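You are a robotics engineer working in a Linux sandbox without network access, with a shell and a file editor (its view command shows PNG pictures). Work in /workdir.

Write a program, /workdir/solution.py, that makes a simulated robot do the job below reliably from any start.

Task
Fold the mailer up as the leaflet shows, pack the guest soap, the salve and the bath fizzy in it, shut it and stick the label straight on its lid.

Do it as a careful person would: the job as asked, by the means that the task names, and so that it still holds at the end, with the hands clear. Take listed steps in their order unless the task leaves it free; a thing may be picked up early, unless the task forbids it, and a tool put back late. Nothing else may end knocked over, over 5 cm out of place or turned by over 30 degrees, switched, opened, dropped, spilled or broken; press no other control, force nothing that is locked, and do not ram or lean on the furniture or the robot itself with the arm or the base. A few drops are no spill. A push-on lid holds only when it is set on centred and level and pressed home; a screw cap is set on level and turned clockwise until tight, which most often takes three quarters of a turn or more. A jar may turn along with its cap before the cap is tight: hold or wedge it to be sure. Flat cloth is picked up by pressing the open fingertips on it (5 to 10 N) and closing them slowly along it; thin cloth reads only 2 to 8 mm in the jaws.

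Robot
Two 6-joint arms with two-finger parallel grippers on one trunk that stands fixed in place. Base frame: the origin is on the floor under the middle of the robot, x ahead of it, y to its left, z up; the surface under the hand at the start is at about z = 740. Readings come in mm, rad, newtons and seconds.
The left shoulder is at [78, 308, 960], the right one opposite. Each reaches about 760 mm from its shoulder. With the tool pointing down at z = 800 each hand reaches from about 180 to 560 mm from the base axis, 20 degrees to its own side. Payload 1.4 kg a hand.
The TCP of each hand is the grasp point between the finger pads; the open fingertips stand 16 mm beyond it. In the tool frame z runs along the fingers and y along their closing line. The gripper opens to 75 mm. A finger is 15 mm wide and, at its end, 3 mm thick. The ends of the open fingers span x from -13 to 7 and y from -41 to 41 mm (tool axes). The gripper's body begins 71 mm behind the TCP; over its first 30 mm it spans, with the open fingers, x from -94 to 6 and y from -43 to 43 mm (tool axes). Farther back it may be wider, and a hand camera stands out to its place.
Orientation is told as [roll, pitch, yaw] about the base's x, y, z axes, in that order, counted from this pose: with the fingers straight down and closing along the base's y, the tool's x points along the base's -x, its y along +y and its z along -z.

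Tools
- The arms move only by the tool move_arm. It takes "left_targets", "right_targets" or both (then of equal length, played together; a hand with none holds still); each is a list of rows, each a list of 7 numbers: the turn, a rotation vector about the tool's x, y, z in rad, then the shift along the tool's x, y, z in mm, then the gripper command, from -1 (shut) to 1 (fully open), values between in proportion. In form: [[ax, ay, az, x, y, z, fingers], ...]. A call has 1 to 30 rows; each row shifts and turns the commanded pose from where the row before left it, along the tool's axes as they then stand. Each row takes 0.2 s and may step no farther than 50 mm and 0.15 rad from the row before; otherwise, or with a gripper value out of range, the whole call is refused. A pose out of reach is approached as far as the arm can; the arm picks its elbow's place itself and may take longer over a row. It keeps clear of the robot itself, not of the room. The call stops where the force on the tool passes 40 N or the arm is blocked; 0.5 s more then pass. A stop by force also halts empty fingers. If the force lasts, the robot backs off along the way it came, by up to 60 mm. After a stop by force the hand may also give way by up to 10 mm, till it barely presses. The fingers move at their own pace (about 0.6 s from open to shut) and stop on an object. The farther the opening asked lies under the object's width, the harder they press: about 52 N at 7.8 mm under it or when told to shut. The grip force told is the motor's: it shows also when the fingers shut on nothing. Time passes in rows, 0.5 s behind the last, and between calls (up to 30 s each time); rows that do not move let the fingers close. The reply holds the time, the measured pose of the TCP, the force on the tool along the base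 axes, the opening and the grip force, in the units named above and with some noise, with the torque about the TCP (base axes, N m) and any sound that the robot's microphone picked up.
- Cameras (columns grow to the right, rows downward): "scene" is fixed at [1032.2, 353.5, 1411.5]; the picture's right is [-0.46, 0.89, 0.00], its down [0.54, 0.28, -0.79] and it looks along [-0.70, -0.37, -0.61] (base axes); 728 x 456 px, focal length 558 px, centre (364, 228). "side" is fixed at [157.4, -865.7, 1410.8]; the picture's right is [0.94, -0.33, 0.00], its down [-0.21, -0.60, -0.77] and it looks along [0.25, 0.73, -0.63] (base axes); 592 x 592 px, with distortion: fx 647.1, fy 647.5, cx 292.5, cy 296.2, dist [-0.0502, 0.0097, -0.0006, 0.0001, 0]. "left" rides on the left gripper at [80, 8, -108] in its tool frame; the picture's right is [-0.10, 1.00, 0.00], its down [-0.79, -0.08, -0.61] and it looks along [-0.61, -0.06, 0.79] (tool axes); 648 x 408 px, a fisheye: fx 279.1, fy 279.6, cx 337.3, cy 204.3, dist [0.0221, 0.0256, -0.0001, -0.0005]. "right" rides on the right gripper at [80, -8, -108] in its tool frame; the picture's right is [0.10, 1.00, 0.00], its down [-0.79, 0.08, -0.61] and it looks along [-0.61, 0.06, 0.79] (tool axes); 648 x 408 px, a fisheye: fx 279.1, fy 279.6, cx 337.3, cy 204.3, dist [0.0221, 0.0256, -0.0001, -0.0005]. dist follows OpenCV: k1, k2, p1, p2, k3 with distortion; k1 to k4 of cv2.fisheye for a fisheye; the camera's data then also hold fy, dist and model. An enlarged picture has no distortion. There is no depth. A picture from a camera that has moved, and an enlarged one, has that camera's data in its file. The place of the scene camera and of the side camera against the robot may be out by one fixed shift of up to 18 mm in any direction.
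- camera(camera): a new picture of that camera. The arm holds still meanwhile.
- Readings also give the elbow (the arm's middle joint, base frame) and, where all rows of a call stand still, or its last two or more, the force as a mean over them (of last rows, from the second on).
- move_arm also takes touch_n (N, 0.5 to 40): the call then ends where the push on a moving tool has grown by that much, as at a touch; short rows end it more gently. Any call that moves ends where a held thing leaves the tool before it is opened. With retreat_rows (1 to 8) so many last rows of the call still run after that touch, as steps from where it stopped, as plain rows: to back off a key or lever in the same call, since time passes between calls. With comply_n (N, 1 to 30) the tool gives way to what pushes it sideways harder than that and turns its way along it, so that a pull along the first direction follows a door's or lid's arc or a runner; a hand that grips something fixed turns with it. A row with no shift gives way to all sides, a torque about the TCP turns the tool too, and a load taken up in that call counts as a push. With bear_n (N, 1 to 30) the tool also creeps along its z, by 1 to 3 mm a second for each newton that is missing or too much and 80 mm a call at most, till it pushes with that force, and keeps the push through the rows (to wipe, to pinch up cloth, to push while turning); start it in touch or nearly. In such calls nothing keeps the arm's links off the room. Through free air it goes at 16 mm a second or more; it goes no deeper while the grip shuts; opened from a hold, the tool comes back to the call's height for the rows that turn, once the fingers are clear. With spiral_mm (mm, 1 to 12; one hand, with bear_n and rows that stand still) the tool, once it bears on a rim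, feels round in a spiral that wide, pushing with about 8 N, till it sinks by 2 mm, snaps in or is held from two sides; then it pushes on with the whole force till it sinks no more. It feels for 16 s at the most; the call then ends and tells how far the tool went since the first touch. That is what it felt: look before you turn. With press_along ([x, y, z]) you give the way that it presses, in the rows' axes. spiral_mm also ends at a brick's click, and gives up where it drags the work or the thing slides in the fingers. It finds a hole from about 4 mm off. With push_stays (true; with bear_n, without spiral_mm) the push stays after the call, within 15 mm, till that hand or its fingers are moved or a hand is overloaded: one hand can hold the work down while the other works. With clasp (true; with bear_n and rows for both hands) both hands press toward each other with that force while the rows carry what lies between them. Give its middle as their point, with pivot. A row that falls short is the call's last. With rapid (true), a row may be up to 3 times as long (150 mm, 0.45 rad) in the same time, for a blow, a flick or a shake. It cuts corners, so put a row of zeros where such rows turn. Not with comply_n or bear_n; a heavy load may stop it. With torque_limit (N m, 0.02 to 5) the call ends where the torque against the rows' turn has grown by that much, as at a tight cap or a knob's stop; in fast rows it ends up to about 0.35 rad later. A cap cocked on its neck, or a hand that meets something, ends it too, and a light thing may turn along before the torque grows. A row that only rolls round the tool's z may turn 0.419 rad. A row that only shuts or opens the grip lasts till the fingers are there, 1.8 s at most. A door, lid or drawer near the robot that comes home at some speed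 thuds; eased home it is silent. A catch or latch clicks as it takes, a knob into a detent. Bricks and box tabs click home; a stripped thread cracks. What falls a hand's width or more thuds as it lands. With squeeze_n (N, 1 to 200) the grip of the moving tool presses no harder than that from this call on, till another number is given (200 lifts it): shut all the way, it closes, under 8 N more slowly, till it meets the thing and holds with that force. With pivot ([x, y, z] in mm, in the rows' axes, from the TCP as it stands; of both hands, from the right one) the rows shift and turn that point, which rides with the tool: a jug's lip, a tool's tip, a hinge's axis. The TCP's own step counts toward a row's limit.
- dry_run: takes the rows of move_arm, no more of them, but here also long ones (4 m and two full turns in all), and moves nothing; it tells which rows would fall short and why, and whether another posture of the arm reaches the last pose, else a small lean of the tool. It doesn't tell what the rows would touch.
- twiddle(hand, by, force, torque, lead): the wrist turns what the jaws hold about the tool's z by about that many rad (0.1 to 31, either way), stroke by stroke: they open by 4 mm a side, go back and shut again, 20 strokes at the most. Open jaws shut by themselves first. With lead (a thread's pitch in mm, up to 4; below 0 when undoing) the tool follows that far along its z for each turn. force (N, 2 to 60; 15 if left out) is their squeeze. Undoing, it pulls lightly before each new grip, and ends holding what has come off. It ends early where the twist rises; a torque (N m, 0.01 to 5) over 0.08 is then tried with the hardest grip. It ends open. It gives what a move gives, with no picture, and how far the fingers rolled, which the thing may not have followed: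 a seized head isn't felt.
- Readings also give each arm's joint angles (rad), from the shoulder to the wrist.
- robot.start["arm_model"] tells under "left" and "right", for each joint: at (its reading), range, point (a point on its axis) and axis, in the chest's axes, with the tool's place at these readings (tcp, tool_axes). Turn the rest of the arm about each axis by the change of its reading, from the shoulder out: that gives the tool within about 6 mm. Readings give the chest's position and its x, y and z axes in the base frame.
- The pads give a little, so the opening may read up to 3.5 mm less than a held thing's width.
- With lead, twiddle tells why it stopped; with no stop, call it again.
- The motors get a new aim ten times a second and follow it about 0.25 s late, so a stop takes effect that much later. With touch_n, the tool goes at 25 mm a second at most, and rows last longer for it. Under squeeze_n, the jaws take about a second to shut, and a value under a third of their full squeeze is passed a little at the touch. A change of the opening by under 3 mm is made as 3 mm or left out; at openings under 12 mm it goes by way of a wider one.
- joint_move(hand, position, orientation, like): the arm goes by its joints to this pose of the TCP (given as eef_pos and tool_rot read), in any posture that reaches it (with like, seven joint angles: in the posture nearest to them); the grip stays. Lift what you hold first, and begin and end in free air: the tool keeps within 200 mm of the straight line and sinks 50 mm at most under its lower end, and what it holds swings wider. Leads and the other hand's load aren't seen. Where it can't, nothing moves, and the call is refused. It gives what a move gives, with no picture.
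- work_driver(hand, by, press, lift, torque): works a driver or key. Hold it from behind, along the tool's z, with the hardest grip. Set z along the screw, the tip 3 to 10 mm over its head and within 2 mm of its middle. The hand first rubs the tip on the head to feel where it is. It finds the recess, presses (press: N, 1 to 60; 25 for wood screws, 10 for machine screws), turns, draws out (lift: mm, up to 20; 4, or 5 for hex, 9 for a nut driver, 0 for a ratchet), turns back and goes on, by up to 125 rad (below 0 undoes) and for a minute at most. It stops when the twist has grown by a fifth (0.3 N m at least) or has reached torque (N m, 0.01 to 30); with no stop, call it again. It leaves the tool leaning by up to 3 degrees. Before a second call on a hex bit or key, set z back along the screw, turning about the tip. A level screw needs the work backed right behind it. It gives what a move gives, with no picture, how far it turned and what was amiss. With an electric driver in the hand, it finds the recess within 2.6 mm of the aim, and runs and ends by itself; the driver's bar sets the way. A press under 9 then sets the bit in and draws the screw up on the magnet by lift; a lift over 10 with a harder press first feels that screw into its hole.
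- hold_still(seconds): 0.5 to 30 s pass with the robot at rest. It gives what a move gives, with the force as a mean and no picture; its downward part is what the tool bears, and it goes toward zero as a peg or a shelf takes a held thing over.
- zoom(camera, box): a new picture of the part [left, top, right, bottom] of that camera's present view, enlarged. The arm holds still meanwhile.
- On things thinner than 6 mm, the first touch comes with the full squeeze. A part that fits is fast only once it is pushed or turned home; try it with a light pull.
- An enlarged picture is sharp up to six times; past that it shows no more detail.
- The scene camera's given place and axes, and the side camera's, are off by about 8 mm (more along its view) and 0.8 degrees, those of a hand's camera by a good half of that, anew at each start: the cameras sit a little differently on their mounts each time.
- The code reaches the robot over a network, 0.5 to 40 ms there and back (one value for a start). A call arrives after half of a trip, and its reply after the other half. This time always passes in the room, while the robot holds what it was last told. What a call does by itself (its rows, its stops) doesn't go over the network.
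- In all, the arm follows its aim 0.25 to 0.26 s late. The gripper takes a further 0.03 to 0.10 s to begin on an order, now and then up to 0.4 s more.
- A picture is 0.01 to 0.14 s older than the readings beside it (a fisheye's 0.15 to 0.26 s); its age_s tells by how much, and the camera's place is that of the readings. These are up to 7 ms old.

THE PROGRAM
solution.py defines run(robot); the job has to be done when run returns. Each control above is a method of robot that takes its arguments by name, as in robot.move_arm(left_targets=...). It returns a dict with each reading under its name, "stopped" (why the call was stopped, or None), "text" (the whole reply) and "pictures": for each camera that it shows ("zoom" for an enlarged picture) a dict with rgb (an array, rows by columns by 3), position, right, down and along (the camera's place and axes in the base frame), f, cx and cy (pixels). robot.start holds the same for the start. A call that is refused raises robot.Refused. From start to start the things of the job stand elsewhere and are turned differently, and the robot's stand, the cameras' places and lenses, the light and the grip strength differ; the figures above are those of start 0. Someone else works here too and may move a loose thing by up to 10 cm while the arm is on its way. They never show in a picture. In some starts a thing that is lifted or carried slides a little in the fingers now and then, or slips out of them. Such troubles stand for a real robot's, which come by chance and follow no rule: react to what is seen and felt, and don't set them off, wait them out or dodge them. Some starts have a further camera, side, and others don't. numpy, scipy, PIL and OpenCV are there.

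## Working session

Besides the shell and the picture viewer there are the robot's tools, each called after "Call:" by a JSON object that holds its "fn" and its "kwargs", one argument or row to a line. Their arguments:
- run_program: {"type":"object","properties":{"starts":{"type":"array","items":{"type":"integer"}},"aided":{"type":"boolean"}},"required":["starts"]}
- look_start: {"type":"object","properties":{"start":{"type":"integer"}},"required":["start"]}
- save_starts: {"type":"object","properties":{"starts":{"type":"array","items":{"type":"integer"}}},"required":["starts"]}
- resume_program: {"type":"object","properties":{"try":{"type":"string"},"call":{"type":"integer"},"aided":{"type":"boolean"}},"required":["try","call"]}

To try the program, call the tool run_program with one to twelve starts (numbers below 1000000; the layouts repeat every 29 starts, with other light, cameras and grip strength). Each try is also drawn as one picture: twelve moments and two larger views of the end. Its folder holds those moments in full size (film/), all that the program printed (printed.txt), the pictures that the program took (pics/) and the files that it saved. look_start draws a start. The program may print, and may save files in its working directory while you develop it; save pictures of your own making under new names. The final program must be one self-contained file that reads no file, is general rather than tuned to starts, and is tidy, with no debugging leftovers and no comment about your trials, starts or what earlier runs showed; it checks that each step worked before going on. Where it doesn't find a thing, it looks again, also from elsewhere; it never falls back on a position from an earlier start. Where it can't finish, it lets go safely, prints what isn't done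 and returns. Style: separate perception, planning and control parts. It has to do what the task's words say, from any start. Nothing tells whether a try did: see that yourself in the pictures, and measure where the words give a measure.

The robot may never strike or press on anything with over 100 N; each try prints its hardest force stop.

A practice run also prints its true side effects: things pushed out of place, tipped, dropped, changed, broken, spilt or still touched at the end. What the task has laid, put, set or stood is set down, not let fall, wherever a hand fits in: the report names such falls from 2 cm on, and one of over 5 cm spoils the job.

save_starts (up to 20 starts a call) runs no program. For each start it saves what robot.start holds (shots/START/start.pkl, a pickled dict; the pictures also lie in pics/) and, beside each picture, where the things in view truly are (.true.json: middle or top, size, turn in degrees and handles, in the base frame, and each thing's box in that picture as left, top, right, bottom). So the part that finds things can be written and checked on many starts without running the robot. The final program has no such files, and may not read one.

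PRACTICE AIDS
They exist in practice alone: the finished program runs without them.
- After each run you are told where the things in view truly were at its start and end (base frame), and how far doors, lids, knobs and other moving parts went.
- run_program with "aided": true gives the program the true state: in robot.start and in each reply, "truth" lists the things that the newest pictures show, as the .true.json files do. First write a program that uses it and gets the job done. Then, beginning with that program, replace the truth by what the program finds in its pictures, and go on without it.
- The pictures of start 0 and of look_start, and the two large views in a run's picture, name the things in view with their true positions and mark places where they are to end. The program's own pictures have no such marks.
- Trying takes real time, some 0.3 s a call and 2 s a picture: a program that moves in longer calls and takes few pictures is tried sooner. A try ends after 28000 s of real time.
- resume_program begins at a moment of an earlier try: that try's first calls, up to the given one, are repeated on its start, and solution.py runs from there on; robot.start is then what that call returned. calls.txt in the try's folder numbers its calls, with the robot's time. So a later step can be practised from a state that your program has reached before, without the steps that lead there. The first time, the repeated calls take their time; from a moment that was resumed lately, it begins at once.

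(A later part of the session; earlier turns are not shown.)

```bash
cd /workdir && sed -n 1,176p src/20_arm.py | sed -n 18,176p; grep -n "misread\|\.free(" src/*.py | cut -c1-170
```

```text
def as_right(hand, frame):
    """The left arm is the mirror image of the right one."""
    return MIRROR @ frame @ MIRROR if hand == "left" else frame


def joint_angles(hand, tip):
    """The six joint angles for a fingertip pose; the elbow is straight where it is too far."""
    tip = as_right(hand, tip)
    across, _, along = tip[:3, :3].T
    wrist = apply(tip, -TIP_FROM_WRIST) - SHOULDER
    outward = unit([wrist[0], wrist[1], 0])
    normal = np.array([-outward[1], outward[0], 0])
    pitch = np.arctan2(along @ outward, along[2]) % (2 * np.pi)
    swivel = np.cos(pitch) * outward - [0, 0, np.sin(pitch)]
    reach = wrist @ outward - WRIST_LINK * np.sin(pitch) - 20
    height = wrist[2] - WRIST_LINK * np.cos(pitch)
    elbow = np.arccos(np.clip((reach ** 2 + height ** 2 - UPPER_ARM ** 2 - FOREARM ** 2)
                              / (2 * UPPER_ARM * FOREARM), -1, 1))
    shoulder = np.arctan2(reach, height) - np.arctan2(FOREARM * np.sin(elbow),
                                                      UPPER_ARM + FOREARM * np.cos(elbow))
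    return np.array([np.arctan2(outward[1], outward[0]), shoulder, elbow + FOREARM_BEND,
                     pitch - shoulder - elbow - FOREARM_BEND,
                     np.pi / 2 - np.arcsin(np.clip(along @ normal, -1, 1)),
                     np.arctan2(-swivel @ tip[:3, 1], swivel @ across)])


def joint_margin(hand, tip):
    """How far (rad) the nearest joint is from its end; below zero the pose is out of reach."""
    angles = joint_angles(hand, tip)
    return min((angles - JOINT_LOW).min(), (JOINT_HIGH - angles).min())


def spare_reach(angles):
    """By how much (mm) the arm could still stretch."""
    return (UPPER_ARM + FOREARM) * (1 - np.cos((angles[2] - FOREARM_BEND) / 2))


def arm_chain(angles):
    """Fingertip pose of the right arm, and a point on and the direction of each joint's axis."""
    links = ((0, 0, 0), (20, 0, 0), (0, 0, UPPER_ARM), (-60, 0, 245), (0, 0, WRIST_LINK), (0, 0, 0))
    point, axes, points, directions = SHOULDER, np.eye(3), [], []
    for link, axis, angle in zip(links, (2, 1, 1, 1, 0, 2), angles - [0, 0, 0, 0, np.pi / 2, 0]):
        point = point + axes @ link
        points.append(point)
        directions.append(axes[:, axis])
        axes = axes @ rotation(np.eye(3)[axis] * angle)
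    return pose(point + axes @ TIP_FROM_WRIST, axes), np.array(points), np.array(directions)


def within_reach(hand, tip):
    """This pose, or the nearest one that the joints allow; shoulder and wrist make up for bending the elbow."""
    angles = joint_angles(hand, tip)
    angles += max(0.0, JOINT_LOW[2] + 0.01 - angles[2]) * np.array([0, -0.49, 1, -0.51, 0, 0])
    return as_right(hand, arm_chain(np.clip(angles, JOINT_LOW + 0.01, JOINT_HIGH - 0.01))[0])


def gravity_torques(angles):
    """Roughly what the arm's own weight puts on each joint (N m)."""
    tip, points, directions = arm_chain(angles)
    centres = np.array([points[0], points[1:3].mean(0), points[2:4].mean(0),
                        points[4] - 50 * directions[4], points[4], apply(tip, (-44, 0, -116))])
    weights = np.triu(np.tile([0, 13.7, 9.8, 4.5, 3.9, 5.9], (6, 1)))
    moments = (weights @ centres - weights.sum(1)[:, None] * points) / 1000
    return moments[:, 0] * directions[:, 1] - moments[:, 1] * directions[:, 0]


def pushing(hand, tip, force):
    """The pose to aim at so that the soft joints make fingertips held at `tip` exert `force`."""
    angles = joint_angles(hand, tip)
    rest, points, directions = arm_chain(angles)
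    levers = np.cross(directions, rest[:3, 3] - points) / 1000
    torques = levers @ (np.asarray(force) * (1, SIDE[hand], 1))
    return tip @ as_right(hand, inverse(rest) @ arm_chain(angles + torques / JOINT_STIFFNESS)[0])


class ArmModel:
    """Joint offsets, sag and play of one arm, and how its base and its camera really sit."""

    SPREAD = np.r_[0.5, 1, 1, 4, 3, 3,                  # joint offsets, degrees
                   0.01, 0.1, 0.15, 0.5, 0.3, 0.01,     # sag, degrees per N m
                   0.01, 0.01, 0.01, 0.25, 0.25, 0.01,  # play, degrees
                   15, 10, 5, 0.4, 0.6, 0.4,            # shift of the hand (mm) and tilt of the base (degrees)
                   3, 4, 6, 0.5, 0.5, 0.5]              # camera, mm and degrees
    LONGEST_SHIFT = 0.15                                # rad; the shift fades where it would take more of a joint

    def __init__(self, hand, mount):
        self.hand = hand
        self.mount = mount
        self.errors = np.zeros(len(self.SPREAD))
        self.trim = np.zeros(6), np.zeros(3)

    def tip_at(self, angles, torques):
        offset, sag, play, base, _ = self.errors.reshape(5, 6)
        tip, points, directions = arm_chain(angles)
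        jacobian = np.c_[np.cross(directions, tip[:3, 3] - points), directions].T
        shift = np.linalg.solve(jacobian + 1e-6 * np.eye(6), np.r_[base[:3], 0, 0, 0])
        shift /= max(1, np.abs(shift).max() / self.LONGEST_SHIFT)
        tip = arm_chain(angles + shift + np.radians(offset + sag * torques + play * np.tanh(torques / 0.1)))[0]
        tilt = rotation(np.radians(base[3:]))
        return as_right(self.hand, pose(SHOULDER - tilt @ SHOULDER, tilt) @ tip)

    def camera_on(self, tip):
        slip = self.errors[-6:]
        return tip @ self.mount @ pose(slip[:3], rotation(np.radians(slip[3:])))

    def trim_at(self, angles):
        there, shift = self.trim
        return shift * np.exp(-np.sum(((angles - there) * JOINT_LEVER / 250) ** 2))

    def correct(self, read, shift):
        """The hand was seen this far from where it was thought to be; that holds for like postures, too."""
        angles = joint_angles(self.hand, read)
        self.trim = angles, self.trim_at(angles) + shift

    def true_pose(self, read):
        angles = joint_angles(self.hand, read)
        nominal = as_right(self.hand, arm_chain(angles)[0])
        return pose(self.trim_at(angles)) @ read @ inverse(nominal) @ self.tip_at(angles, gravity_torques(angles))

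    def read_pose(self, true):
        read = true
        for _ in range(4):
            read = read @ inverse(self.true_pose(read)) @ true
        return read

    def misread(self, tip):
        """How far from its true place the hand's body is read."""
        return apply(self.read_pose(tip), -TIP_FROM_WRIST / 2) - apply(tip, -TIP_FROM_WRIST / 2)


def calibrate(models, sightings, tip_rays, blank):
    """Fit the arm models to (hand, read pose, camera pose in the box frame) triples; returns the blank's frame."""
    postures = [joint_angles(hand, read) for hand, read, _ in sightings]
    torques = [gravity_torques(angles) for angles in postures]

    def adopt(x):
        for hand, share in zip(HANDS, x[3:].reshape(2, -1)):
            models[hand].errors = share * ArmModel.SPREAD

    def misfit(x):
        adopt(x)
        box, rows, drift = on_table(*x[:3]), [], np.zeros(2)
        for (hand, read, seen), angles, torque in zip(sightings, postures, torques):
            tip = models[hand].tip_at(angles, torque)
            drift += (tip - read)[:2, 3] / len(sightings)
            gap = inverse(box @ seen) @ models[hand].camera_on(tip)
            rows += [apply(gap, (0, 0, 150)) - (0, 0, 150), 150 * rotation_vector(gap[:3, :3])]
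        rows += [300 * (unit(apply(inverse(models[hand].camera_on(np.eye(4))), TIP_CORNER)) - ray)
                 for hand, ray in tip_rays.items()]
        return np.r_[np.ravel(rows) / 0.4, x[3:], drift / 3]

    best = np.r_[place_of(blank), np.zeros(2 * len(ArmModel.SPREAD))]
    for loss in ("linear", "soft_l1", "cauchy"):
        best = least_squares(misfit, best, loss=loss, f_scale=2, max_nfev=25, ftol=1e-4).x
    adopt(best)
    return on_table(*best[:3])


src/20_arm.py:144:    def misread(self, tip):
src/42_room.py:48:        self.misread = {hand: np.zeros(3) for hand in HANDS}   # the robot keeps clear of itself by its readings
src/42_room.py:96:        return np.vstack([balls, balls + (*(self.misread[hand] - self.misread[OTHER[hand]]), 0)])
src/42_room.py:99:        body = [box_distance(balls[:, :3] + self.misread[hand], *part) for part in (TRUNK, SHOULDERS)]
src/42_room.py:111:        return min(self.free(hand, arm_balls(hand, angles)), ends)
src/42_room.py:121:            return np.array([self.free(hand, balls), gap_between(balls, obstacles)])
src/55_worker.py:51:            require(self.room.free(hand, arm_balls(hand, joint_angles(hand, goal))) > -25, "an arm has no room for its work")
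src/60_job.py:44:            self.room.misread[hand] = model.misread(grip((300, -100 * SIDE[hand], TABLE_Z + 40), 180, (-25, 0)))
```

```bash
cd /workdir && cat > tmp/e.py <<'E'
from rep import *
cut('src/45_folds.py','def plan_pin(','def drag(','''def plan_pin(room, model, box, spots, obstacles, against=(0, 0)):
    """The most upright pin, on the earliest of these spots, that leaves the arm enough room."""
    def merit(choice, as_read=False):
        rank, heading, *lean = choice
        above, low, press = for_hand(hand, pin_down(spots[rank], heading, lean))
        angles = joint_angles(hand, box @ low.pose)
        margin = min(room.margin(hand, box @ step.pose) for step in (above, low))
        if as_read:
            aim = model.read_pose(pushing(hand, box @ press.pose, press.force))
            margin = min(margin, 7 + from_body(arm_balls(hand, joint_angles(hand, aim))))
        space = min(margin, 3 * margin - 20, gap_between(arm_balls(hand, angles), obstacles),
                    gap_between(arm_balls(hand, angles, 0.0, 30), obstacles) + 8)
        return min(space, 22) - 0.1 * np.hypot(*lean) - 0.01 * abs(heading) - 2 * rank

    hand = model.hand
    choices = itertools.product(range(len(spots)), range(-90, 31, 15), range(0, 49, 8), range(-32, 9, 8))
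    rank, heading, *lean = max(sorted(choices, key=merit)[-200:], key=lambda choice: merit(choice, True))
    return pin_down(spots[rank], heading, lean, against)


''')
rep('src/55_worker.py','plan_pin(self.room, hand, self.box, spots, obstacles[obstacles[:, 2] > TABLE_Z + 5], against)',
 'plan_pin(self.room, self.rig.models[hand], self.box, spots, obstacles[obstacles[:, 2] > TABLE_Z + 5], against)')
rep('src/42_room.py','''TRUNK, SHOULDERS = ((0, 0, 821), (157, 440, 33)), ((60, 0, 905), (42, 342, 55))
''','''TRUNK, SHOULDERS = ((0, 0, 821), (157, 440, 33)), ((60, 0, 905), (42, 342, 55))


def from_body(balls):
    return min((box_distance(balls[:, :3], *part) - balls[:, 3]).min() for part in (TRUNK, SHOULDERS))
''','''        body = [box_distance(balls[:, :3] + self.misread[hand], *part) for part in (TRUNK, SHOULDERS)]
        return (np.min([self.clearance(balls[:, :3]), balls[:, 2] - TABLE_Z, *body], 0) - balls[:, 3]).min()
''','''        in_truth = np.minimum(self.clearance(balls[:, :3]), balls[:, 2] - TABLE_Z) - balls[:, 3]
        return min(in_truth.min(), from_body(balls + (*self.misread[hand], 0)))
''')
E
cat rep.py; PYTHONPATH=. python tmp/e.py; python build.py exp/all.py; cp tmp/solution_117.py solution.py
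cat > tmp/d12.py <<'E'
from vw import *
import re
def show(j,box,goal):
    room=j.room
    hold,bent,slack,_=plan_heave(room,'right',box,goal,0); stroke=swing_lid(hold,bent)
    ob=np.vstack([mailer_balls(box,j.angles|f) for f in ({},{"back":bent[0]})]+[room.in_the_way('right',box@s.pose,s.opening) for s in stroke]); ob=ob[ob[:,2]>745]
    m=j.rig.models['left']; t0=time.time()
    pin=for_hand('left',plan_pin(room,m,box,[(10,-20),(10,-5),(10,10),(-25,-5),(-25,5)],ob)); t=box@pin[1].pose
    aim=m.read_pose(pushing('left',box@pin[2].pose,pin[2].force)); B=arm_balls('left',joint_angles('left',t))
    print('  ',place_of(box),'spot',pin[1].pose[:2,3].round(),'z',t[:3,2].round(2),'x',t[:3,0].round(2),'margin',round(room.margin('left',t),1),why(room,'left',t),'read low',round(from_body(arm_balls('left',joint_angles('left',m.read_pose(t)))),1),'aim',round(from_body(arm_balls('left',joint_angles('left',aim))),1),'gap',round(gap_between(B,ob),1),
      'clear',round(room.clearance(apply(box,mailer_points({})),'leaflet','feeder','tray').min()),'right',round(min(room.margin('right',box@s.pose) for s in stroke)),bent,f'{time.time()-t0:.0f}s')
j=ck('runs/121_start315/ck_raise_walls.pkl'); print(j.room.misread)
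for b in ((228,-56,-72),(235,-56,-72),(242,-56,-72),(249,-56,-72),(238,-47,-69),(234,-37,-66)): show(j,on_table(*b),on_table(370,-92,-103))
E
./py tmp/d12.py
```

```text
def rep(f,*pairs):
    s=open(f).read()
    for a,b in zip(pairs[::2],pairs[1::2]):
        assert a in s,(f,a); s=s.replace(a,b)
    open(f,'w').write(s)
def cut(f,a,b,new):
    s=open(f).read(); i=s.index(a); j=s.index(b,i+1) if b else len(s); open(f,'w').write(s[:i]+new+s[j:])
{'left': array([-7.5, -9.7, 12.5]), 'right': array([-14.7,  13.5,  12.3])}
   [228. -56. -72.] spot [-10.  10.] z [ 0.  -0.1 -1. ] x [-0.1  1.  -0.1] margin 19.2 27trun10 read low 5.8 aim 2.0 gap -1.4 clear 19 right 15 (86, 32, 12) 3s
   [235. -56. -72.] spot [-10.  10.] z [ 0.1 -0.3 -1. ] x [-0.   1.  -0.3] margin 22.4 30trun10 read low 9.3 aim 3.9 gap 8.9 clear 17 right 17 (82, 40, 6) 3s
   [242. -56. -72.] spot [-10.  10.] z [ 0.1 -0.3 -1. ] x [-0.3  0.9 -0.3] margin 31.9 39trun10 read low 9.9 aim 4.5 gap 11.8 clear 15 right 18 (82, 40, 4) 3s
   [249. -56. -72.] spot [-10. -20.] z [-0.1 -0.3 -0.9] x [-0.1  0.9 -0.3] margin 19.9 27trun10 read low 7.4 aim 3.7 gap 13.9 clear 13 right 15 (86, 40, 6) 3s
   [238. -47. -69.] spot [-10.  -5.] z [ 0.  -0.4 -0.9] x [-0.1  0.9 -0.4] margin 17.1 25trun10 read low 4.7 aim -0.2 gap 1.8 clear 3 right 17 (86, 40, 6) 3s
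   [234. -37. -66.] spot [-10.  -5.] z [-0.  -0.3 -0.9] x [-0.2  0.9 -0.3] margin 16.2 24trun10 read low 4.3 aim 0.3 gap -7.7 clear -9 right 16 (90, 40, 8) 3s
```

```bash
cd /workdir && head -n -2 tmp/d12.py > tmp/d13.py && cat >> tmp/d13.py <<'E'
for f in sorted(glob.glob('runs/11[89]_start*/ck_raise_walls.pkl')+glob.glob('runs/12[01]_start*/ck_raise_walls.pkl')):
    j=ck(f)
    if j.box[0,3]>242: continue
    goal=on_table(*map(float,re.search(r'plan_place walls .*-> (\S+)',open(f[:-18]+'log.txt').read())[1].split(','))); print(f[5:17])
    for s in (0,7,14): show(j,pose((s,0,0))@j.box,goal)
E
timeout 400 ./py tmp/d13.py | sed 's/spot.*margin/m/'
```

```text
118_start162
   [ 228.8 -174.5  -88.7] m 7.6 19trun10 read low 3.8 aim 0.9 gap 12.7 clear 39 right 14 (86, 40, 16) 3s
   [ 235.8 -174.5  -88.7] m 17.2 29trun10 read low 13.4 aim 8.1 gap 9.6 clear 39 right 13 (90, 40, 18) 3s
   [ 242.8 -174.5  -88.7] m 24.2 36trun10 read low 20.6 aim 15.2 gap 17.7 clear 39 right 12 (86, 32, 14) 3s
119_start191
   [ 228.2 -175.   -88.6] m 9.7 21trun10 read low 6.2 aim 1.0 gap 17.7 clear 38 right 14 (86, 40, 16) 3s
   [ 235.2 -175.   -88.6] m 16.7 28trun10 read low 13.4 aim 8.1 gap 9.8 clear 38 right 13 (90, 40, 18) 3s
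   [ 242.2 -175.   -88.6] m 23.7 35trun10 read low 20.6 aim 15.2 gap 17.7 clear 38 right 12 (86, 32, 14) 3s
120_start257
   [221.6 -55.4 -70.9] m 13.5 18trun0 read low 7.3 aim 3.6 gap -5.4 clear 24 right 15 (90, 32, 14) 3s
   [228.6 -55.4 -70.9] m 14.2 19trun10 read low 10.9 aim 7.3 gap 10.7 clear 22 right 16 (82, 40, 6) 3s
   [235.6 -55.4 -70.9] m 11.3 16trun10 read low 7.7 aim 5.8 gap 20.7 clear 20 right 17 (82, 40, 4) 3s
121_start267
   [222.3 -75.5 -75.9] m 11.4 12trun10 read low 10.3 aim 5.9 gap 17.2 clear 60 right 12 (86, 32, 12) 3s
   [229.3 -75.5 -75.9] m 25.3 26trun10 read low 24.1 aim 22.2 gap 18.9 clear 54 right 13 (78, 40, 4) 3s
   [236.3 -75.5 -75.9] m 22.5 24trun10 read low 21.5 aim 15.6 gap 24.7 clear 47 right 14 (82, 40, 8) 3s
121_start278
   [ 229.1 -175.1  -89. ] m 7.8 20trun10 read low 4.2 aim 1.1 gap 12.4 clear 38 right 14 (86, 40, 16) 3s
   [ 236.1 -175.1  -89. ] m 17.3 29trun6 read low 13.8 aim 8.3 gap 9.3 clear 39 right 13 (90, 40, 18) 3s
   [ 243.1 -175.1  -89. ] m 24.3 36trun6 read low 21.0 aim 15.4 gap 17.7 clear 39 right 15 (86, 32, 16) 3s
121_start286
   [221.5 -52.  -70. ] m 13.7 16trun0 read low 6.7 aim 2.9 gap -4.7 clear 20 right 15 (90, 32, 14) 3s
   [228.5 -52.  -70. ] m 12.7 16trun10 read low 8.4 aim 2.3 gap 8.8 clear 18 right 15 (86, 40, 12) 4s
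   [235.5 -52.  -70. ] m 12.5 16trun10 read low 8.2 aim 6.1 gap 12.4 clear 16 right 15 (86, 40, 8) 4s
121_start315
   [227.6 -55.7 -72. ] m 18.8 26trun10 read low 5.4 aim 1.6 gap -1.4 clear 19 right 16 (86, 32, 12) 4s
   [234.6 -55.7 -72. ] m 22.0 30trun10 read low 8.9 aim 3.5 gap 8.9 clear 17 right 17 (82, 40, 6) 3s
   [241.6 -55.7 -72. ] m 31.5 39trun10 read low 9.6 aim 4.2 gap 11.8 clear 14 right 18 (82, 40, 4) 3s
```

```bash
cd /workdir && ./lg.sh 121 213 survey fold_right_ears | cut -c1-220 | head -90
```

```text
(no output)
```

```bash
cd /workdir && cat > tmp/e.py <<'E'
from rep import *
rep('src/45_folds.py','    return pose((7, 0, 0)) @ box if box[0, 3] < TRUNK[1][0] + 76 else box','    return pose((np.clip(TRUNK[1][0] + 85 - box[0, 3], 0, 14), 0, 0)) @ box')
E
PYTHONPATH=. python tmp/e.py; cat lg.sh; sed -n '1,/===== fold_right_ears/p' runs/121_start213/log.txt | sed -E 's/ t[0-9]+ / /' | cut -c1-200 | head -100
```

```text
#!/bin/bash
# lg.sh run start [from] [to]
A=1; [ -n "$3" ] && A="/= $3/"
sed -n "$A,/= ${4:-zzz}/p" /workdir/runs/$1_start$2/log.txt | grep -av 'pinned\|moved -\?[01],-\?[01],-\?0   ' | sed 's/-0\b\([^.]\)/0\1/g; s/| off -\?[01],-\?[01],0 z[01] tilt0//; s/ z[01] tilt0//; s/ 0\.[0-9]s$//; s/|  |/|/; s/ t[0-9]\+ / /; s/the commanded pose is now.*//; s/|\s*$//' | cut -c1-150
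    calibrate (18, '259,-77,-62') 14.0s
    find_leaflet 630,-35,-94 0.3s
    find_table_edge 146 0.2s
===== explore call 74
    find_goods {'bath fizzy': '424,364,0', 'guest soap': '340,278,-56', 'salve': '417,282,0'} 0.8s
    find_goods {'bath fizzy': '426,362,0', 'guest soap': '340,276,123', 'salve': '418,282,0'} 0.3s
    find_label {'label': '362,-352,-111'} 0.3s
    find_label {'label': '363,-349,-110'} 0.2s
===== place_blank call 93
    plan_place flat 259,-77,-62 (-24) -> 277,-36,-80 (25) 4.1s
#98   observe place_blank None 259,-77,-62 moved -0,0,0    0.9s
#100 place_blank L(-140,1,11) F(-0,-1,3) g0.0 R(197,1,13) F(-0,-0,2) g0.0 |  | off 0,-0,-0 z0 tilt0
#101 place_blank L(-168,94,2) F(-2,-4,7) g0.0 R(141,-36,0) F(1,4,-2) g0.0 |  | off -29,45,-14 z1 tilt0
#103 place_blank L(-167,93,7) F(4,3,-3) g0.0 R(142,-37,6) F(0,3,-2) g0.0 |  | off -29,45,-14 z1 tilt0
#104 place_blank L(-168,93,81) F(1,0,-3) g0.0 R(141,-38,80) F(-0,2,-3) g0.0 |  | off -29,45,-14 z1 tilt0
#114   observe place_blank None 285,-30,-76 moved -29,45,-14    4.9s
#116 place_blank L(-195,-2,11) F(1,0,3) g0.0 R(196,-0,12) F(-0,-1,2) g0.0 |  | off -0,-0,-0 z1 tilt0
#117 place_blank L(-181,22,1) F(-2,-3,3) g0.0 R(201,-42,0) F(0,5,-3) g0.0 |  | off 6,3,-1 z1 tilt0
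#119 place_blank L(-181,22,6) F(0,0,-2) g0.0 R(201,-42,5) F(0,0,-3) g0.0 |  | off 6,3,-1 z1 tilt0
#120 place_blank L(-181,21,79) F(-1,-0,-4) g0.0 R(201,-42,80) F(-1,0,-2) g0.0 |  | off 6,3,-1 z1 tilt0
#125   observe place_blank None 290,-35,-76 moved 6,3,-1    0.9s
#127 place_blank L(-195,-1,11) F(-1,0,2) g0.0 R(196,-0,13) F(-1,-1,2) g0.0 |  | off -0,0,-0 z1 tilt0
#128 place_blank L(-205,-4,1) F(0,1,8) g0.0 R(191,-42,0) F(-0,5,-3) g0.0 |  | off -2,-3,1 z1 tilt0
#130 place_blank L(-204,-5,5) F(1,1,-2) g0.0 R(191,-42,4) F(-0,0,-3) g0.0 |  | off -2,-3,1 z1 tilt0
#131 place_blank L(-205,-5,80) F(-1,-0,-3) g0.0 R(192,-44,78) F(-1,1,-3) g0.0 |  | off -2,-3,1 z1 tilt0
#136   observe place_blank None 287,-34,-76 moved -2,-2,0    0.9s
#138 place_blank L(-194,0,12) F(-1,-1,3) g0.0 R(196,-0,11) F(-0,-1,2) g0.0 |  | off 0,-0,0 z1 tilt0
#139 place_blank L(-198,12,1) F(-3,-4,5) g0.0 R(194,-42,-2) F(-0,4,-2) g0.0 |  | off 1,3,-1 z1 tilt0
#141 place_blank L(-198,12,6) F(0,1,-3) g0.0 R(194,-42,3) F(0,1,-2) g0.0 |  | off 1,3,-1 z1 tilt0
#142 place_blank L(-198,14,80) F(-0,0,-3) g0.0 R(195,-42,76) F(0,-2,-2) g0.0 |  | off 1,3,-1 z1 tilt0
#147   observe place_blank None 290,-34,-77 moved 1,3,-1    0.9s
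#149 place_blank L(-196,1,13) F(0,-1,3) g0.0 R(196,-0,12) F(0,-2,2) g0.0 |  | off -0,-0,0 z1 tilt0
#150 place_blank L(-203,-1,0) F(-2,7,13) g0.0 R(192,-40,-3) F(-0,4,-2) g0.0 |  | off 1,-1,0 z1 tilt0
#152 place_blank L(-205,-1,6) F(1,0,-4) g0.0 R(193,-40,1) F(-0,1,-3) g0.0 |  | off 1,-1,0 z1 tilt0
#153 place_blank L(-204,-1,81) F(-1,0,-3) g0.0 R(192,-40,75) F(1,-4,-0) g0.0 |  | off 1,-1,0 z1 tilt0
#158   observe place_blank None 288,-34,-77 moved -0,-1,0    0.9s
#160 place_blank L(-196,1,13) F(-2,-2,2) g0.0 R(196,-3,10) F(1,-4,3) g0.0 |  | off 1,0,-0 z1 tilt0
#161 place_blank L(-205,1,-0) F(-1,8,17) g0.0 R(191,-37,-4) F(-0,4,-2) g0.0 |  | off 1,0,-0 z1 tilt0
#163 place_blank L(-206,1,6) F(1,2,-2) g0.0 R(191,-37,1) F(-0,3,-3) g0.0 |  | off 1,-1,-0 z1 tilt0
#164 place_blank L(-207,1,80) F(0,-0,-4) g0.0 R(191,-37,73) F(0,-0,-3) g0.0 |  | off 1,-1,-0 z1 tilt0
#169   observe place_blank None 288,-35,-77 moved 0,-0,0    0.8s
#171 place_blank L(-196,3,13) F(-1,-0,3) g0.0 R(196,1,11) F(-1,-0,2) g0.0 |  | off 0,-0,-0 z1 tilt0
#172 place_blank L(-206,3,-1) F(-1,5,19) g0.0 R(191,-38,-3) F(-0,2,-0) g0.0 |  | off 0,-0,-0 z1 tilt0
#174 place_blank L(-206,4,5) F(2,2,-3) g0.0 R(191,-38,3) F(0,0,-3) g0.0 |  | off 0,-0,-0 z1 tilt0
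#175 place_blank L(-207,1,78) F(-0,0,-2) g0.0 R(190,-38,74) F(1,-2,-2) g0.0 |  | off 0,-0,-0 z1 tilt0
#180   observe place_blank None 288,-34,-77 moved -0,-0,0    0.8s
#182 place_blank L(-196,-1,9) F(-0,-0,3) g0.0 R(196,-1,10) F(1,-1,3) g0.0 |  | off 1,-0,-0 z1 tilt0
#183 place_blank L(-205,1,-1) F(-0,4,21) g0.0 R(192,-37,-4) F(-2,4,-2) g0.0 |  | off 1,-0,-0 z1 tilt0
#185 place_blank L(-205,0,6) F(1,0,-3) g0.0 R(192,-38,1) F(-0,1,-4) g0.0 |  | off 1,-0,-0 z1 tilt0
#186 place_blank L(-206,0,78) F(0,-0,-2) g0.0 R(192,-39,75) F(0,-0,-3) g0.0 |  | off 1,-0,-0 z1 tilt0
#191   observe place_blank None 288,-34,-76 moved -0,-0,0    0.8s
#193 place_blank L(-195,-0,13) F(0,0,2) g0.0 R(197,-1,12) F(-0,-2,3) g0.0 |  | off 1,-0,-0 z1 tilt0
#194 place_blank L(-205,1,-1) F(1,3,20) g0.0 R(192,-37,-4) F(1,4,-3) g0.0 |  | off 1,-0,-0 z1 tilt0
#196 place_blank L(-205,1,6) F(-1,-1,-1) g0.0 R(194,-36,1) F(0,2,-3) g0.0 |  | off 1,-0,-0 z1 tilt0
#197 place_blank L(-206,-1,77) F(-0,1,-4) g0.0 R(193,-35,75) F(-1,-0,-3) g0.0 |  | off 1,-0,-0 z1 tilt0
#202   observe place_blank None 287,-34,-76 moved -0,-0,0    0.8s
===== raise_walls call 204
    plan_place walls 287,-34,-76 (-38) -> 411,-26,-102 (20) 3.7s
    plan_heave ['0,65,6', '90,32,6', '51,33,6', '26,45,6'] 0.6s
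#206 pinned L(-31,170,-2) F(-7,-1,15) g0.0 |  | off 1,0,-0 z1 tilt0
#212   observe take_flap right 288,-35,-76 moved 1,0,0   trim -3,-6,-15 0.8s
#213 take_flap R(111,168,-4) F(7,12,3) g40.5 |  | off 0,-0,-0 z1 tilt0
#214 take_flap R(103,168,33) F(7,-4,1) g40.5 | rf=37 | off 0,-0,-0 z1 tilt0
#215 held L(-32,170,-1) F(-6,-1,15) g0.0 R(103,168,33) F(7,-4,1) g40.5 |  | off 0,-0,-0 z1 tilt0
#216 take_flap R(95,174,23) F(7,5,16) g2.2 | rf=64 | off 0,-0,-0 z1 tilt0
#217 pinned L(-34,172,69) F(0,0,-2) g0.0 |  | off -3,0,-0 z1 tilt0
   !![219] left hand out of reach, approached as far as the arm can: row 15 (row 15: the arm would meet the other arm; short by 10.0 mm and 0.105 rad)
   !![221] left hand out of reach, approached as far as the arm can: row 1 (row 1: the arm would meet the other arm; short by 10.0 mm and 0.105 rad)
   !![223] left hand out of reach, approached as far as the arm can: row 1 (row 1: the arm would meet the other arm; short by 11.0 mm and 0.122 rad)
   !![225] left hand out of reach, approached as far as the arm can: row 1 (row 1: the arm would meet the other arm; short by 10.0 mm and 0.105 rad)
   !![227] left hand out of reach, approached as far as the arm can: row 1 (row 1: the arm would meet the other arm; short by 11.0 mm and 0.122 rad)
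   !![229] left hand out of reach, approached as far as the arm can: row 1 (row 1: the arm would meet the other arm; short by 10.0 mm and 0.122 rad)
   !![231] left hand out of reach, approached as far as the arm can: row 1 (row 1: the arm would meet the other arm; short by 10.0 mm and 0.122 rad)
   !![233] left hand out of reach, approached as far as the arm can: row 1 (row 1: the arm would meet the other arm; short by 11.0 mm and 0.122 rad)
   !![235] left hand out of reach, approached as far as the arm can: row 1 (row 1: the arm would meet the other arm; short by 12.0 mm and 0.122 rad)
   !![237] left hand out of reach, approached as far as the arm can: row 1 (row 1: the arm would meet the other arm; short by 10.0 mm and 0.122 rad)
   !![239] left hand out of reach, approached as far as the arm can: row 1 (row 1: the arm would meet the other arm; short by 11.0 mm and 0.122 rad)
   !![241] left hand out of reach, approached as far as the arm can: row 1 (row 1: the arm would meet the other arm; short by 12.0 mm and 0.122 rad)
   !![243] left hand out of reach, approached as far as the arm can: row 1 (row 1: the arm would meet the other arm; short by 12.0 mm and 0.122 rad)
   !![245] left hand out of reach, approached as far as the arm can: row 1 (row 1: the arm would meet the other arm; short by 12.0 mm and 0.122 rad)
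   !![247] left hand out of reach, approached as far as the arm can: row 1 (row 1: the arm would meet the other arm; short by 12.0 mm and 0.122 rad)
   !![249] left hand out of reach, approached as far as the arm can: row 1 (row 1: the arm would meet the other arm; short by 11.0 mm and 0.122 rad)
   !![251] left hand out of reach, approached as far as the arm can: row 1 (row 1: the arm would meet the other arm; short by 12.0 mm and 0.122 rad)
   !![253] left hand out of reach, approached as far as the arm can: row 1 (row 1: the arm would meet the other arm; short by 13.0 mm and 0.122 rad)
   !![255] left hand out of reach, approached as far as the arm can: row 1 (row 1: the arm would meet the other arm; short by 12.0 mm and 0.122 rad)
   !![257] left hand out of reach, approached as far as the arm can: row 1 (row 1: the arm would meet the other arm; short by 11.0 mm and 0.122 rad)
   !![259] left hand out of reach, approached as far as the arm can: row 1 (row 1: the arm would meet the other arm; short by 10.0 mm and 0.122 rad)
   !![261] left hand out of reach, approached as far as the arm can: row 1 (row 1: the arm would meet the other arm; short by 11.0 mm and 0.122 rad)
   !![263] left hand out of reach, approached as far as the arm can: row 1 (row 1: the arm would meet the other arm; short by 11.0 mm and 0.122 rad)
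   !![265] left hand out of reach, approached as far as the arm can: row 1 (row 1: the arm would meet the other arm; short by 11.0 mm and 0.122 rad)
   !![267] left hand out of reach, approached as far as the arm can: row 1 (row 1: the arm would meet the other arm; short by 11.0 mm and 0.122 rad)
   !![269] left hand out of reach, approached as far as the arm can: row 1 (row 1: the arm would meet the other arm; short by 13.0 mm and 0.122 rad)
   !![271] left hand out of reach, approached as far as the arm can: row 1 (row 1: the arm would meet the other arm; short by 11.0 mm and 0.122 rad)
   !![273] left hand out of reach, approached as far as the arm can: row 1 (row 1: the arm would meet the other arm; short by 10.0 mm and 0.122 rad)
   !![275] left hand out of reach, approached as far as the arm can: row 1 (row 1: the arm would meet the other arm; short by 12.0 mm and 0.122 rad)
   !![277] left hand out of reach, approached as far as the arm can: row 1 (row 1: the arm would meet the other arm; short by 12.0 mm and 0.122 rad)
MISHAP raise_walls an arm's way is blocked
#277 at L(-23,22,68) F(-1,-0,1) g0.0 R(94,174,22) F(6,1,14) g2.2 |  | off -5,1,-1 z1 tilt0
   !![283] left hand out of reach, approached as far as the arm can: row 4 (row 4: the arm would meet the other arm; short by 19.0 mm and 0.0 rad)
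#285 let_go R(113,167,85) F(-0,7,-3) g26.2 | rf=36 | off -14,0,2 z1 tilt0
```

```bash
cd /workdir && grep -n "def survey_poses" -A22 src/*.py | cut -d- -f3- | cut -c1-150; grep -n "def fingertip_ray" -A24 src/30_view.py | cut -c1-150; cat > tmp/d14.py <<'E'
from vw import *
for d in sys.argv[1:]:
    d='runs/'+d; j=ck(d+'/ck_explore.pkl'); print(d)
    for h in HANDS: print(h, *[np.round(r,1) for r in (j.rig.models[h].errors/ArmModel.SPREAD).reshape(5,6)])
    V=[v for v in load(d,'survey') if v.cam in HANDS][2:]
    for v in V:
        v.rgb=v.rgb*v.gain
        h=v.cam; read=v.tips[h][0]; m=j.rig.models[h]; seen=locate_camera(v,v.box)
        if seen is None: print(h,'none'); continue
        gap=inverse(j.box@seen)@m.camera_on(m.true_pose(read)); a=joint_angles(h,read)
        print(h,np.degrees(a).round(),'tip',read[:3,3].round(),'res',(apply(gap,(0,0,150))-(0,0,150)).round(1),np.degrees(rotation_vector(gap[:3,:3])).round(1),'true-read',(m.true_pose(read)-read)[:3,3].round())
E
./py tmp/d14.py 121_start213
```

```text
src/40_plan.py:35:def survey_poses(hand, blank):
    """Varied poses from which a hand's camera sees most of the flat blank."""
    side = SIDE[hand]
    x, y, _ = apply(blank, (0, 30, 0))
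    frame = on_table(np.clip(x, 320, 420), y, -90)
    wishes = [(0, 30, 150, 0, (0, 0)), (60, 20, 105, 0, (40, 0)), (90, -10, 105, 60, (35, -10)),
              (0, -10, 115, 110, (10, 10)), (-40, 10, 105, 50, (-15, 0)), (0, 40, 110, 10, (0, -25)),
              (90, 30, 105, -50, (15, -10)), (60, 0, 110, -30, (20, 20)), (-30, 10, 105, 20, (30, 10))]
    poses = []
    for aside, ahead, up, turn, lean in wishes:
        for back in range(0, 200, 20):
            wish = frame @ grip((side * (aside + back), ahead - 0.6 * back, up), -90 + side * turn,
                                (side * lean[0], lean[1]))
            if joint_margin(hand, wish) > 0.2:
                poses.append(wish)
                break
    return poses


def facing_pose(room, frame, obstacles):
    """A pose from which the left hand's camera looks at the upper face of something in the other hand."""
    def option(bearing, elevation, distance):
        aside = np.array([cosd(bearing), sind(bearing)])
163:def fingertip_ray(views, mount):
164-    """The direction in which a hand's camera sees the corner of its shut fingers, which are dark in every picture."""
165-    view = views[0]
166-    window = view.pixels(apply(view.pose @ inverse(mount), TIP_CORNER)) + np.mgrid[-30:30:0.25, -30:30:0.25].T
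167-    brightest = np.max([sample(view.rgb[..., 1], window) for view in views], 0)
168-    dark = window[brightest < np.percentile(brightest, (3, 75)).mean()]
169-    top = dark[:, 1].min()
170-    return view.local_rays((dark[dark[:, 1] < top + 3, 0].mean(), top))[0]
171-
172-
173-def teal_borders(view, width=9):
174-    """Subpixel points, with their normals, where teal card ends against so many pixels of wood or cut edge."""
175-    image = cv2.GaussianBlur(view.rgb, (0, 0), 0.6)
176-    teal = (view.colours == "teal").astype(np.uint8)
177-    contours = [c[:, 0] for c in cv2.findContours(teal, cv2.RETR_LIST, cv2.CHAIN_APPROX_NONE)[0]
178-                if len(c) > 30]
179-    if not contours:
180-        return np.zeros((2, 0, 2))
181-    points = np.vstack(contours)
182-    slope = np.stack(np.gradient(cv2.GaussianBlur(teal.astype(np.float32), (0, 0), 1.5))[::-1], -1)
183-    normals = -unit(slope[points[:, 1], points[:, 0]])
184-    steps = np.arange(-4, width + 0.1, 0.5)
185-    colours = sample(image, points[:, None] + steps[:, None] * normals[:, None])
186-    beyond = colours[:, -4:].mean(1)
187-    cool = colours[..., 1:].sum(-1) - colours[..., 0] * (beyond[:, 1:].sum(-1) / (beyond[:, 0] + 1e-3))[:, None]
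runs/121_start213
left [ 0.3 -0.1  0.2  0.2 -0.5  0.1] [-0.   0.6 -0.   0.8  0.1  0. ] [ 0.  -0.   0.   0.6  1.1 -0. ] [-0.1 -0.2 -1.   0.5 -1.5  0.2] [ 1.4  1.3  1.1 -0.9  0.4 -0.9]
right [-0.9 -4.5  4.9  0.8  0.2  0.4] [ 0.   2.3 -9.3  4.1  0.  -0. ] [-0.  -0.   0.   0.3  0.6  0. ] [-0.9  0.7 -6.8 -1.2 -2.4 -0.6] [ 1.6 -1.3 -1.2 -0.1 -2.3  3.2]
left [46. 40. 67. 73. 90. 45.] tip [324. -17. 889.] res [-0.2 -0.   0.3] [0.  0.2 0. ] true-read [-9.  1. -3.]
left [ 29.  26. 112.  20.  56.  36.] tip [340.   4. 844.] res [ 0.2  0.7 -0. ] [ 0.  -0.  -0.1] true-read [-8.  1. -2.]
left [ 39.   9. 128.  12.  70. -15.] tip [310.  32. 845.] res [ 0.2 -0.4 -0.3] [-0.1 -0.3  0. ] true-read [-9.  2. -4.]
left [ 54.  43.  69.  65.  76. -56.] tip [309. -58. 855.] res [-0.3 -0.1  0.1] [0.1 0.  0.3] true-read [-8.  4. -4.]
left [58. 42. 78. 73. 98.  8.] tip [258.  22. 845.] res [-1.2  0.5 -0.2] [ 0.1 -0.1  0. ] true-read [-7.  2. -4.]
left [ 54.  38.  80.  47. 110.  41.] tip [358. -54. 848.] res [0.8 0.6 0.7] [ 0.1  0.1 -0.2] true-read [-9.  3. -6.]
left [ 33.  18. 115.  30.  83.  84.] tip [348.  35. 844.] res [-0.2 -0.5 -0.5] [-0.   0.1 -0. ] true-read [-8.  1. -3.]
left [32. 40. 85. 61. 63. 60.] tip [321.   2. 850.] res [ 0.5  0.4 -0.1] [-0.1  0.1 -0.1] true-read [-6.  0. -1.]
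left [42. 44. 77. 45. 61. 26.] tip [330. -86. 845.] res [-0.4 -0.5  0.3] [ 0.  -0.2  0.1] true-read [-8.  3. -3.]
right [36. 33. 79. 68. 90. 36.] tip [349. -55. 887.] res [-0.1  0.1 -3.2] [-0.3  0.2  0.2] true-read [-10.  -0.  -5.]
right [ 11.  21. 119.  31.  51.  15.] tip [ 340. -118.  843.] res [-0.5  2.5  0.6] [ 0.1 -0.1  0.4] true-read [-9. -0. -6.]
right [ 18.  -1. 139.  21.  61. -35.] tip [ 308. -147.  845.] res [0.1 0.2 0. ] [-0.2 -0.  -0.3] true-read [-7. -1. -4.]
right [ 43.  25.  99.  57.  76. -66.] tip [310. -56. 856.] res [ 0.4 -0.1 -0.2] [ 0.  0. -0.] true-read [-8. -1. -7.]
right [50. 47. 68. 75. 99.  1.] tip [318. -35. 845.] res [ 1.7  1.6 -0.3] [ 0.3 -0.1 -0.2] true-read [-7.  1. -9.]
right [ 44.  20. 108.  34. 107.  30.] tip [358. -57. 849.] res [ 0.1 -0.8 -0. ] [ 0.1 -0.3 -0.3] true-read [-8.  0. -5.]
right [ 14.  10. 126.  30.  79.  66.] tip [ 350. -147.  843.] res [ 0.  -2.1  0.1] [-0.1  0.1  0.1] true-read [-9. -1. -7.]
right [16. 33. 99. 62. 66. 43.] tip [ 320. -118.  850.] res [ 2.5 -0.1  1.4] [0.1 0.1 0.1] true-read [ -9.   1. -11.]
right [30. 32. 98. 44. 59. 12.] tip [328. -28. 844.] res [ 0.1  2.8 -0.1] [0.  0.  0.1] true-read [-7.  0. -7.]
```

```bash
cd /workdir && grep -n "def locate_camera" -A30 src/30_view.py | cut -c1-150; cat > tmp/d15.py <<'E'
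from vw import *
import collections
R=[]
for f in sorted(glob.glob('runs/11[3-9]_start*/ck_explore.pkl')+glob.glob('runs/12*_start*/ck_explore.pkl')):
    j=ck(f)
    for h in HANDS:
        e=j.rig.models[h].errors/ArmModel.SPREAD; R.append((np.linalg.norm(e),f[5:17],h,e))
R.sort(key=lambda r:-r[0]); print(len(R),np.percentile([r[0] for r in R],(10,50,90)))
for n,f,h,e in R[:8]: print(round(n,1),f,h,*e.round(1).reshape(5,6))
E=np.array([r[3] for r in R[8:]]); print(E.mean(0).reshape(5,6)); print(E.std(0).reshape(5,6))
E
./py tmp/d15.py
```

```text
195:def locate_camera(view, blank):
196-    """The camera's pose in the frame of the flat blank, or None if the outline does not fit."""
197-    borders, _ = teal_borders(view)
198-    if len(borders) < 200:
199-        return None
200-    rays, guess = view.local_rays(borders), inverse(blank) @ view.pose
201-    reach = np.linalg.norm(guess[:3, 3])
202-
203-    def moved(x):
204-        return pose(guess[:3, 3] + x[:3], rotation(x[3:] / reach) @ guess[:3, :3])
205-
206-    def misfit(x, stiffness):
207-        camera = moved(x)
208-        directions = rays @ camera[:3, :3].T
209-        ranges = (CARD - camera[2, 3]) / np.minimum(directions[:, 2], -0.05)
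210-        distances = OUTLINE.distance(camera[:3, 3] + directions * ranges[:, None])
211-        return np.r_[distances * np.median(ranges) / ranges, stiffness * x]
212-
213-    x = np.zeros(6)
214-    for tolerance, stiffness in ((10, 1), (3, 0.3), (1, 0.03), (0.4, 0.003)):
215-        x = least_squares(misfit, x, loss="cauchy", f_scale=tolerance, args=(stiffness,),
216-                          max_nfev=30).x
217-    fitting = np.abs(misfit(x, 0)[:-6]) < 1.2
218-    return moved(x) if fitting.sum() > 200 and fitting.mean() > 0.55 else None
219-
220-
144 [2.5 3.  4.1]
18.2 121_start315 left [ 1.7 -5.6  2.2  1.8 -0.3 -2.1] [ 0.   4.  -2.2  2.5  0.1 -0. ] [ 0.  -0.   0.  -2.   1.4 -0. ] [ 2.1  0.1 -7.2  3.4 -2.6  0.9] [-4.1  1.6 -0.3  0.4  8.6 -9.2]
15.2 121_start213 right [-0.9 -4.5  4.9  0.8  0.2  0.4] [ 0.   2.3 -9.3  4.1  0.  -0. ] [-0.  -0.   0.   0.3  0.6  0. ] [-0.9  0.7 -6.8 -1.2 -2.4 -0.6] [ 1.6 -1.3 -1.2 -0.1 -2.3  3.2]
8.1 113_start83/ right [ 1.1  2.2 -3.8  2.2  0.2 -0.8] [-0.  -0.2 -0.8  0.8 -0.1  0. ] [ 0.   0.  -0.   0.  -0.1  0. ] [ 2.4  0.7 -4.7 -0.  -2.8  0.8] [ 0.4 -0.5 -0.6 -0.1  0.8 -1.1]
6.6 120_start213 right [ 0.1 -0.   0.9 -0.4  0.4  0.3] [ 0.   0.2 -1.2  0.2  0.1  0. ] [-0.   0.   0.   1.   0.9  0. ] [-0.5  2.3 -0.6 -0.9 -1.   0.1] [ 1.6 -2.  -0.8  0.2 -2.9  3.9]
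6.2 119_start213 right [ 0.1  0.2  0.2 -0.5  0.4  0.3] [ 0.   0.4 -0.   0.3  0.  -0. ] [-0.   0.   0.   0.8  0.9  0. ] [-0.5 -0.1 -0.1 -0.4 -1.2  0.1] [ 1.8 -2.1 -0.6  0.1 -3.1  4.1]
4.5 119_start193 left [-0.  -0.4 -0.2  1.9 -0.4  0.2] [-0.   0.6  0.5  1.7 -0.  -0. ] [ 0.  -0.  -0.  -0.3  0.3  0. ] [ 2.5 -0.1 -1.3 -1.5 -0.2 -0. ] [-1.  -0.1 -0.8  0.7  0.2 -0.8]
4.5 118_start164 left [ 0.  -0.  -0.7  1.9 -0.3  0.3] [ 0.   0.4  1.   1.2 -0.1 -0. ] [ 0.  -0.  -0.   0.1  0.2 -0. ] [ 2.5 -0.2 -1.1 -1.2 -0.2  0. ] [-1.1 -0.2 -1.6 -0.3 -0.1 -0.2]
4.4 116_start81/ right [ 0.8  0.5  0.4 -0.2  0.6  1.3] [-0.   0.4 -0.2  0.5  0.  -0. ] [-0.   0.   0.   0.8  1.   0. ] [-0.1 -0.1 -0.1 -0.3 -1.4  0.6] [ 2.7  1.4  1.  -0.2 -1.1  0.2]
[[ 0.1  0.   0.2  0.1  0.1 -0.1]
 [-0.   0.4  0.2  0.8  0.1  0. ]
 [ 0.   0.   0.   0.5  0.6  0. ]
 [ 0.2  0.1 -0.4 -0.  -1.   0.1]
 [ 0.3 -0.1  0.  -0.1 -0.   0.1]]
[[0.5 0.4 0.4 0.5 0.4 0.9]
 [0.  0.2 0.4 0.3 0.1 0. ]
 [0.  0.  0.  0.3 0.3 0. ]
 [0.7 0.4 0.4 0.4 0.5 0.4]
 [0.9 0.8 0.9 0.6 0.6 0.7]]
```

```bash
cd /workdir && cat > tmp/d16.py <<'E'
from vw import *
ims=[]
for d,h in (('121_start315','left'),('121_start213','right'),('113_start83','right'),('121_start213','left')):
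    d='runs/'+d; j=ck(d+'/ck_explore.pkl'); mount=j.rig.models[h].mount
    V=[v for v in load(d,'survey') if v.cam==h][-9:]
    for v in V: v.rgb=(v.rgb*v.gain).astype(np.float32)
    view=V[0]; c=view.pixels(apply(view.pose @ inverse(mount), TIP_CORNER))
    window = c + np.mgrid[-30:30:0.25, -30:30:0.25].T
    S=np.array([sample(v.rgb[...,1],window) for v in V]); b=S.max(0); thr=np.percentile(b,(3,75)).mean()
    ray=fingertip_ray(V,mount); p=(view.pixels(apply(view.pose,100*ray))-c+30)*4
    print(d,h,c,p/4-30,np.percentile(b,(3,25,50,75,97)),thr)
    im=np.dstack([b]*3).transpose(0,1,2).copy(); cv2.circle(im,tuple(np.ravel(p).astype(int).tolist()),3,(255,0,0),-1); ims.append(im); ims.append(np.dstack([(b<thr)*255.]*3))
montage(ims,4,240)
E
./py tmp/d16.py
```

```text
runs/121_start315 left [337. 173.] [  7.9 -30. ] [ 92.  137.6 163.9 181.4 228.8] 136.73486328125
runs/121_start213 right [338.9 169. ] [ -4.9 -30. ] [100.  132.  145.9 159.9 194.6] 129.92831439971923
runs/113_start83 right [338.8 169.4] [-4.1  4.2] [ 54.7 145.9 159.5 173.5 228.3] 114.11545520782471
runs/121_start213 left [337.  172.9] [ -8.9 -14.5] [ 69.5  74.9 127.  156.5 171.3] 112.96894908905028
```

View /workdir/tmp/m.png

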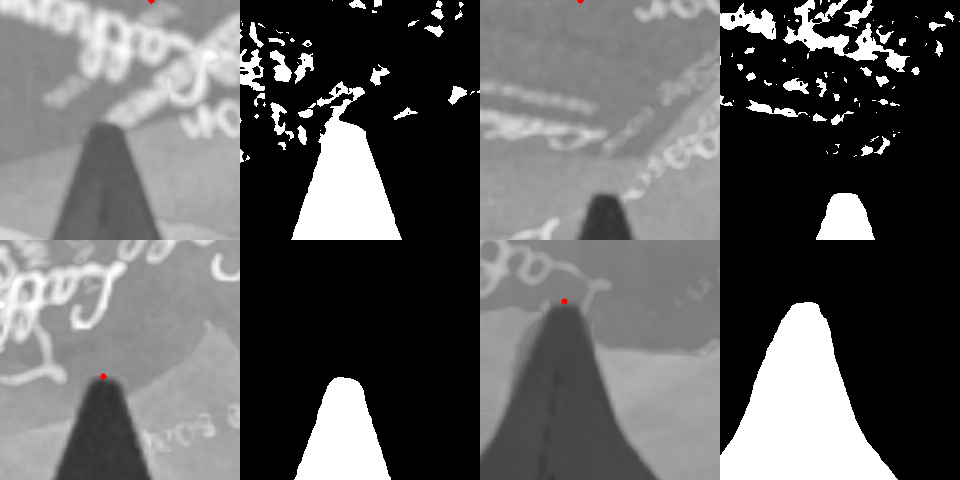

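```bash
cd /workdir && cat > tmp/d17.py <<'E'
from vw import *
out=[]
for f in sorted(glob.glob('runs/11[0-9]_start*/ck_explore.pkl')+glob.glob('runs/12*_start*/ck_explore.pkl')):
    d=f[:-15]; j=ck(f); A=[]
    try:
      with open(d+'/views.pkl','rb') as fh:
        while True:
            x=pickle.load(fh)
            if x['tag']!='survey': break
            A.append(x)
    except Exception as e: print(d,e); continue
    for h in HANDS:
        V=[list(decode([x]).values())[0] for x in A if x['cam']==h][1:][-9:]; mount=j.rig.models[h].mount
        c=V[0].pixels(apply(V[0].pose @ inverse(mount), TIP_CORNER)); ray=fingertip_ray(V,mount); p=np.ravel(V[0].pixels(apply(V[0].pose,100*ray))-c)
        window = c + np.mgrid[-40:40:0.5, -40:70:0.5].T
        out.append((d[5:],h,p,np.array([sample(v.rgb[...,1],window) for v in V]).astype(np.float16)))
pickle.dump(out,open('tmp/tips.pkl','wb')); print(len(out))
E
timeout 500 ./py tmp/d17.py; cat > tmp/d18.py <<'E'
from vw import *
from scipy import ndimage
out=pickle.load(open('tmp/tips.pkl','rb')); W=np.mgrid[-40:40:0.5, -40:70:0.5].T; D=[];ims=[]
for d,h,p,S in out:
    S=S.astype(np.float32); m=S.mean(0); lo,hi=np.percentile(m,(5,75))
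    lab,n=ndimage.label(m<(lo+hi)/2); k=np.bincount(lab.ravel())[1:].argmax()+1; dark=W[lab==k]; top=dark[:,1].min(); q=np.array([dark[dark[:,1]<top+3,0].mean(),top])
    bg=m[(W[...,1]<top-3)]; D.append((*(q-p),lo,hi,(bg.min()-lo)/(hi-lo),n,*q)); ims.append((D[-1][4],m,q,d,h))
    if np.abs(q-p).max()>1.6: print(d,h,p,q,round(lo),round(hi),n)
D=np.array(D); print(np.percentile(D,(0,5,50,95,100),0).round(2).tolist())
ims.sort(key=lambda x:x[0]); L=[]
for s,m,q,d,h in ims[:6]:
    print(d,h,round(s,2)); im=np.dstack([m]*3).copy(); cv2.circle(im,tuple(((q+40)*2).astype(int).tolist()),2,(255,0,0),-1); L.append(im)
montage(L,6,160)
E
./py tmp/d18.py
```

```text
runs/111_start151 [Errno 2] No such file or directory: 'runs/111_start151/views.pkl'
210
113_start57 left [ 29.5 -25.5] [-5.4  4. ] 50 119 1
116_start115 left [ -0.7 -30. ] [4.8 0. ] 43 101 1
116_start144 left [-24.7 -30. ] [-5.6 -4. ] 39 94 1
119_start213 right [ -3.8 -30. ] [ 1.2 18.5] 47 124 1
120_start213 right [ -2.9 -30. ] [ 1.2 18.5] 47 123 1
121_start213 right [ -4.9 -30. ] [ 1.3 18.5] 47 124 1
121_start315 left [  7.9 -30. ] [-3.6  1. ] 63 127 1
[[-34.85, -0.5, 25.72, 88.23, 0.7, 1.0, -16.5, -22.0], [-0.24, 0.0, 28.92, 97.97, 0.76, 1.0, -10.19, -9.0], [-0.01, 0.5, 37.28, 111.89, 0.82, 1.0, -1.22, 1.0], [0.28, 1.0, 51.64, 132.78, 0.87, 1.0, 6.76, 11.0], [19.11, 48.5, 64.26, 141.95, 0.91, 1.0, 11.4, 18.5]]
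110_start129 right 0.7
118_start207 left 0.7
119_start191 left 0.73
116_start114 right 0.73
113_start50 right 0.73
116_start80 left 0.74
```

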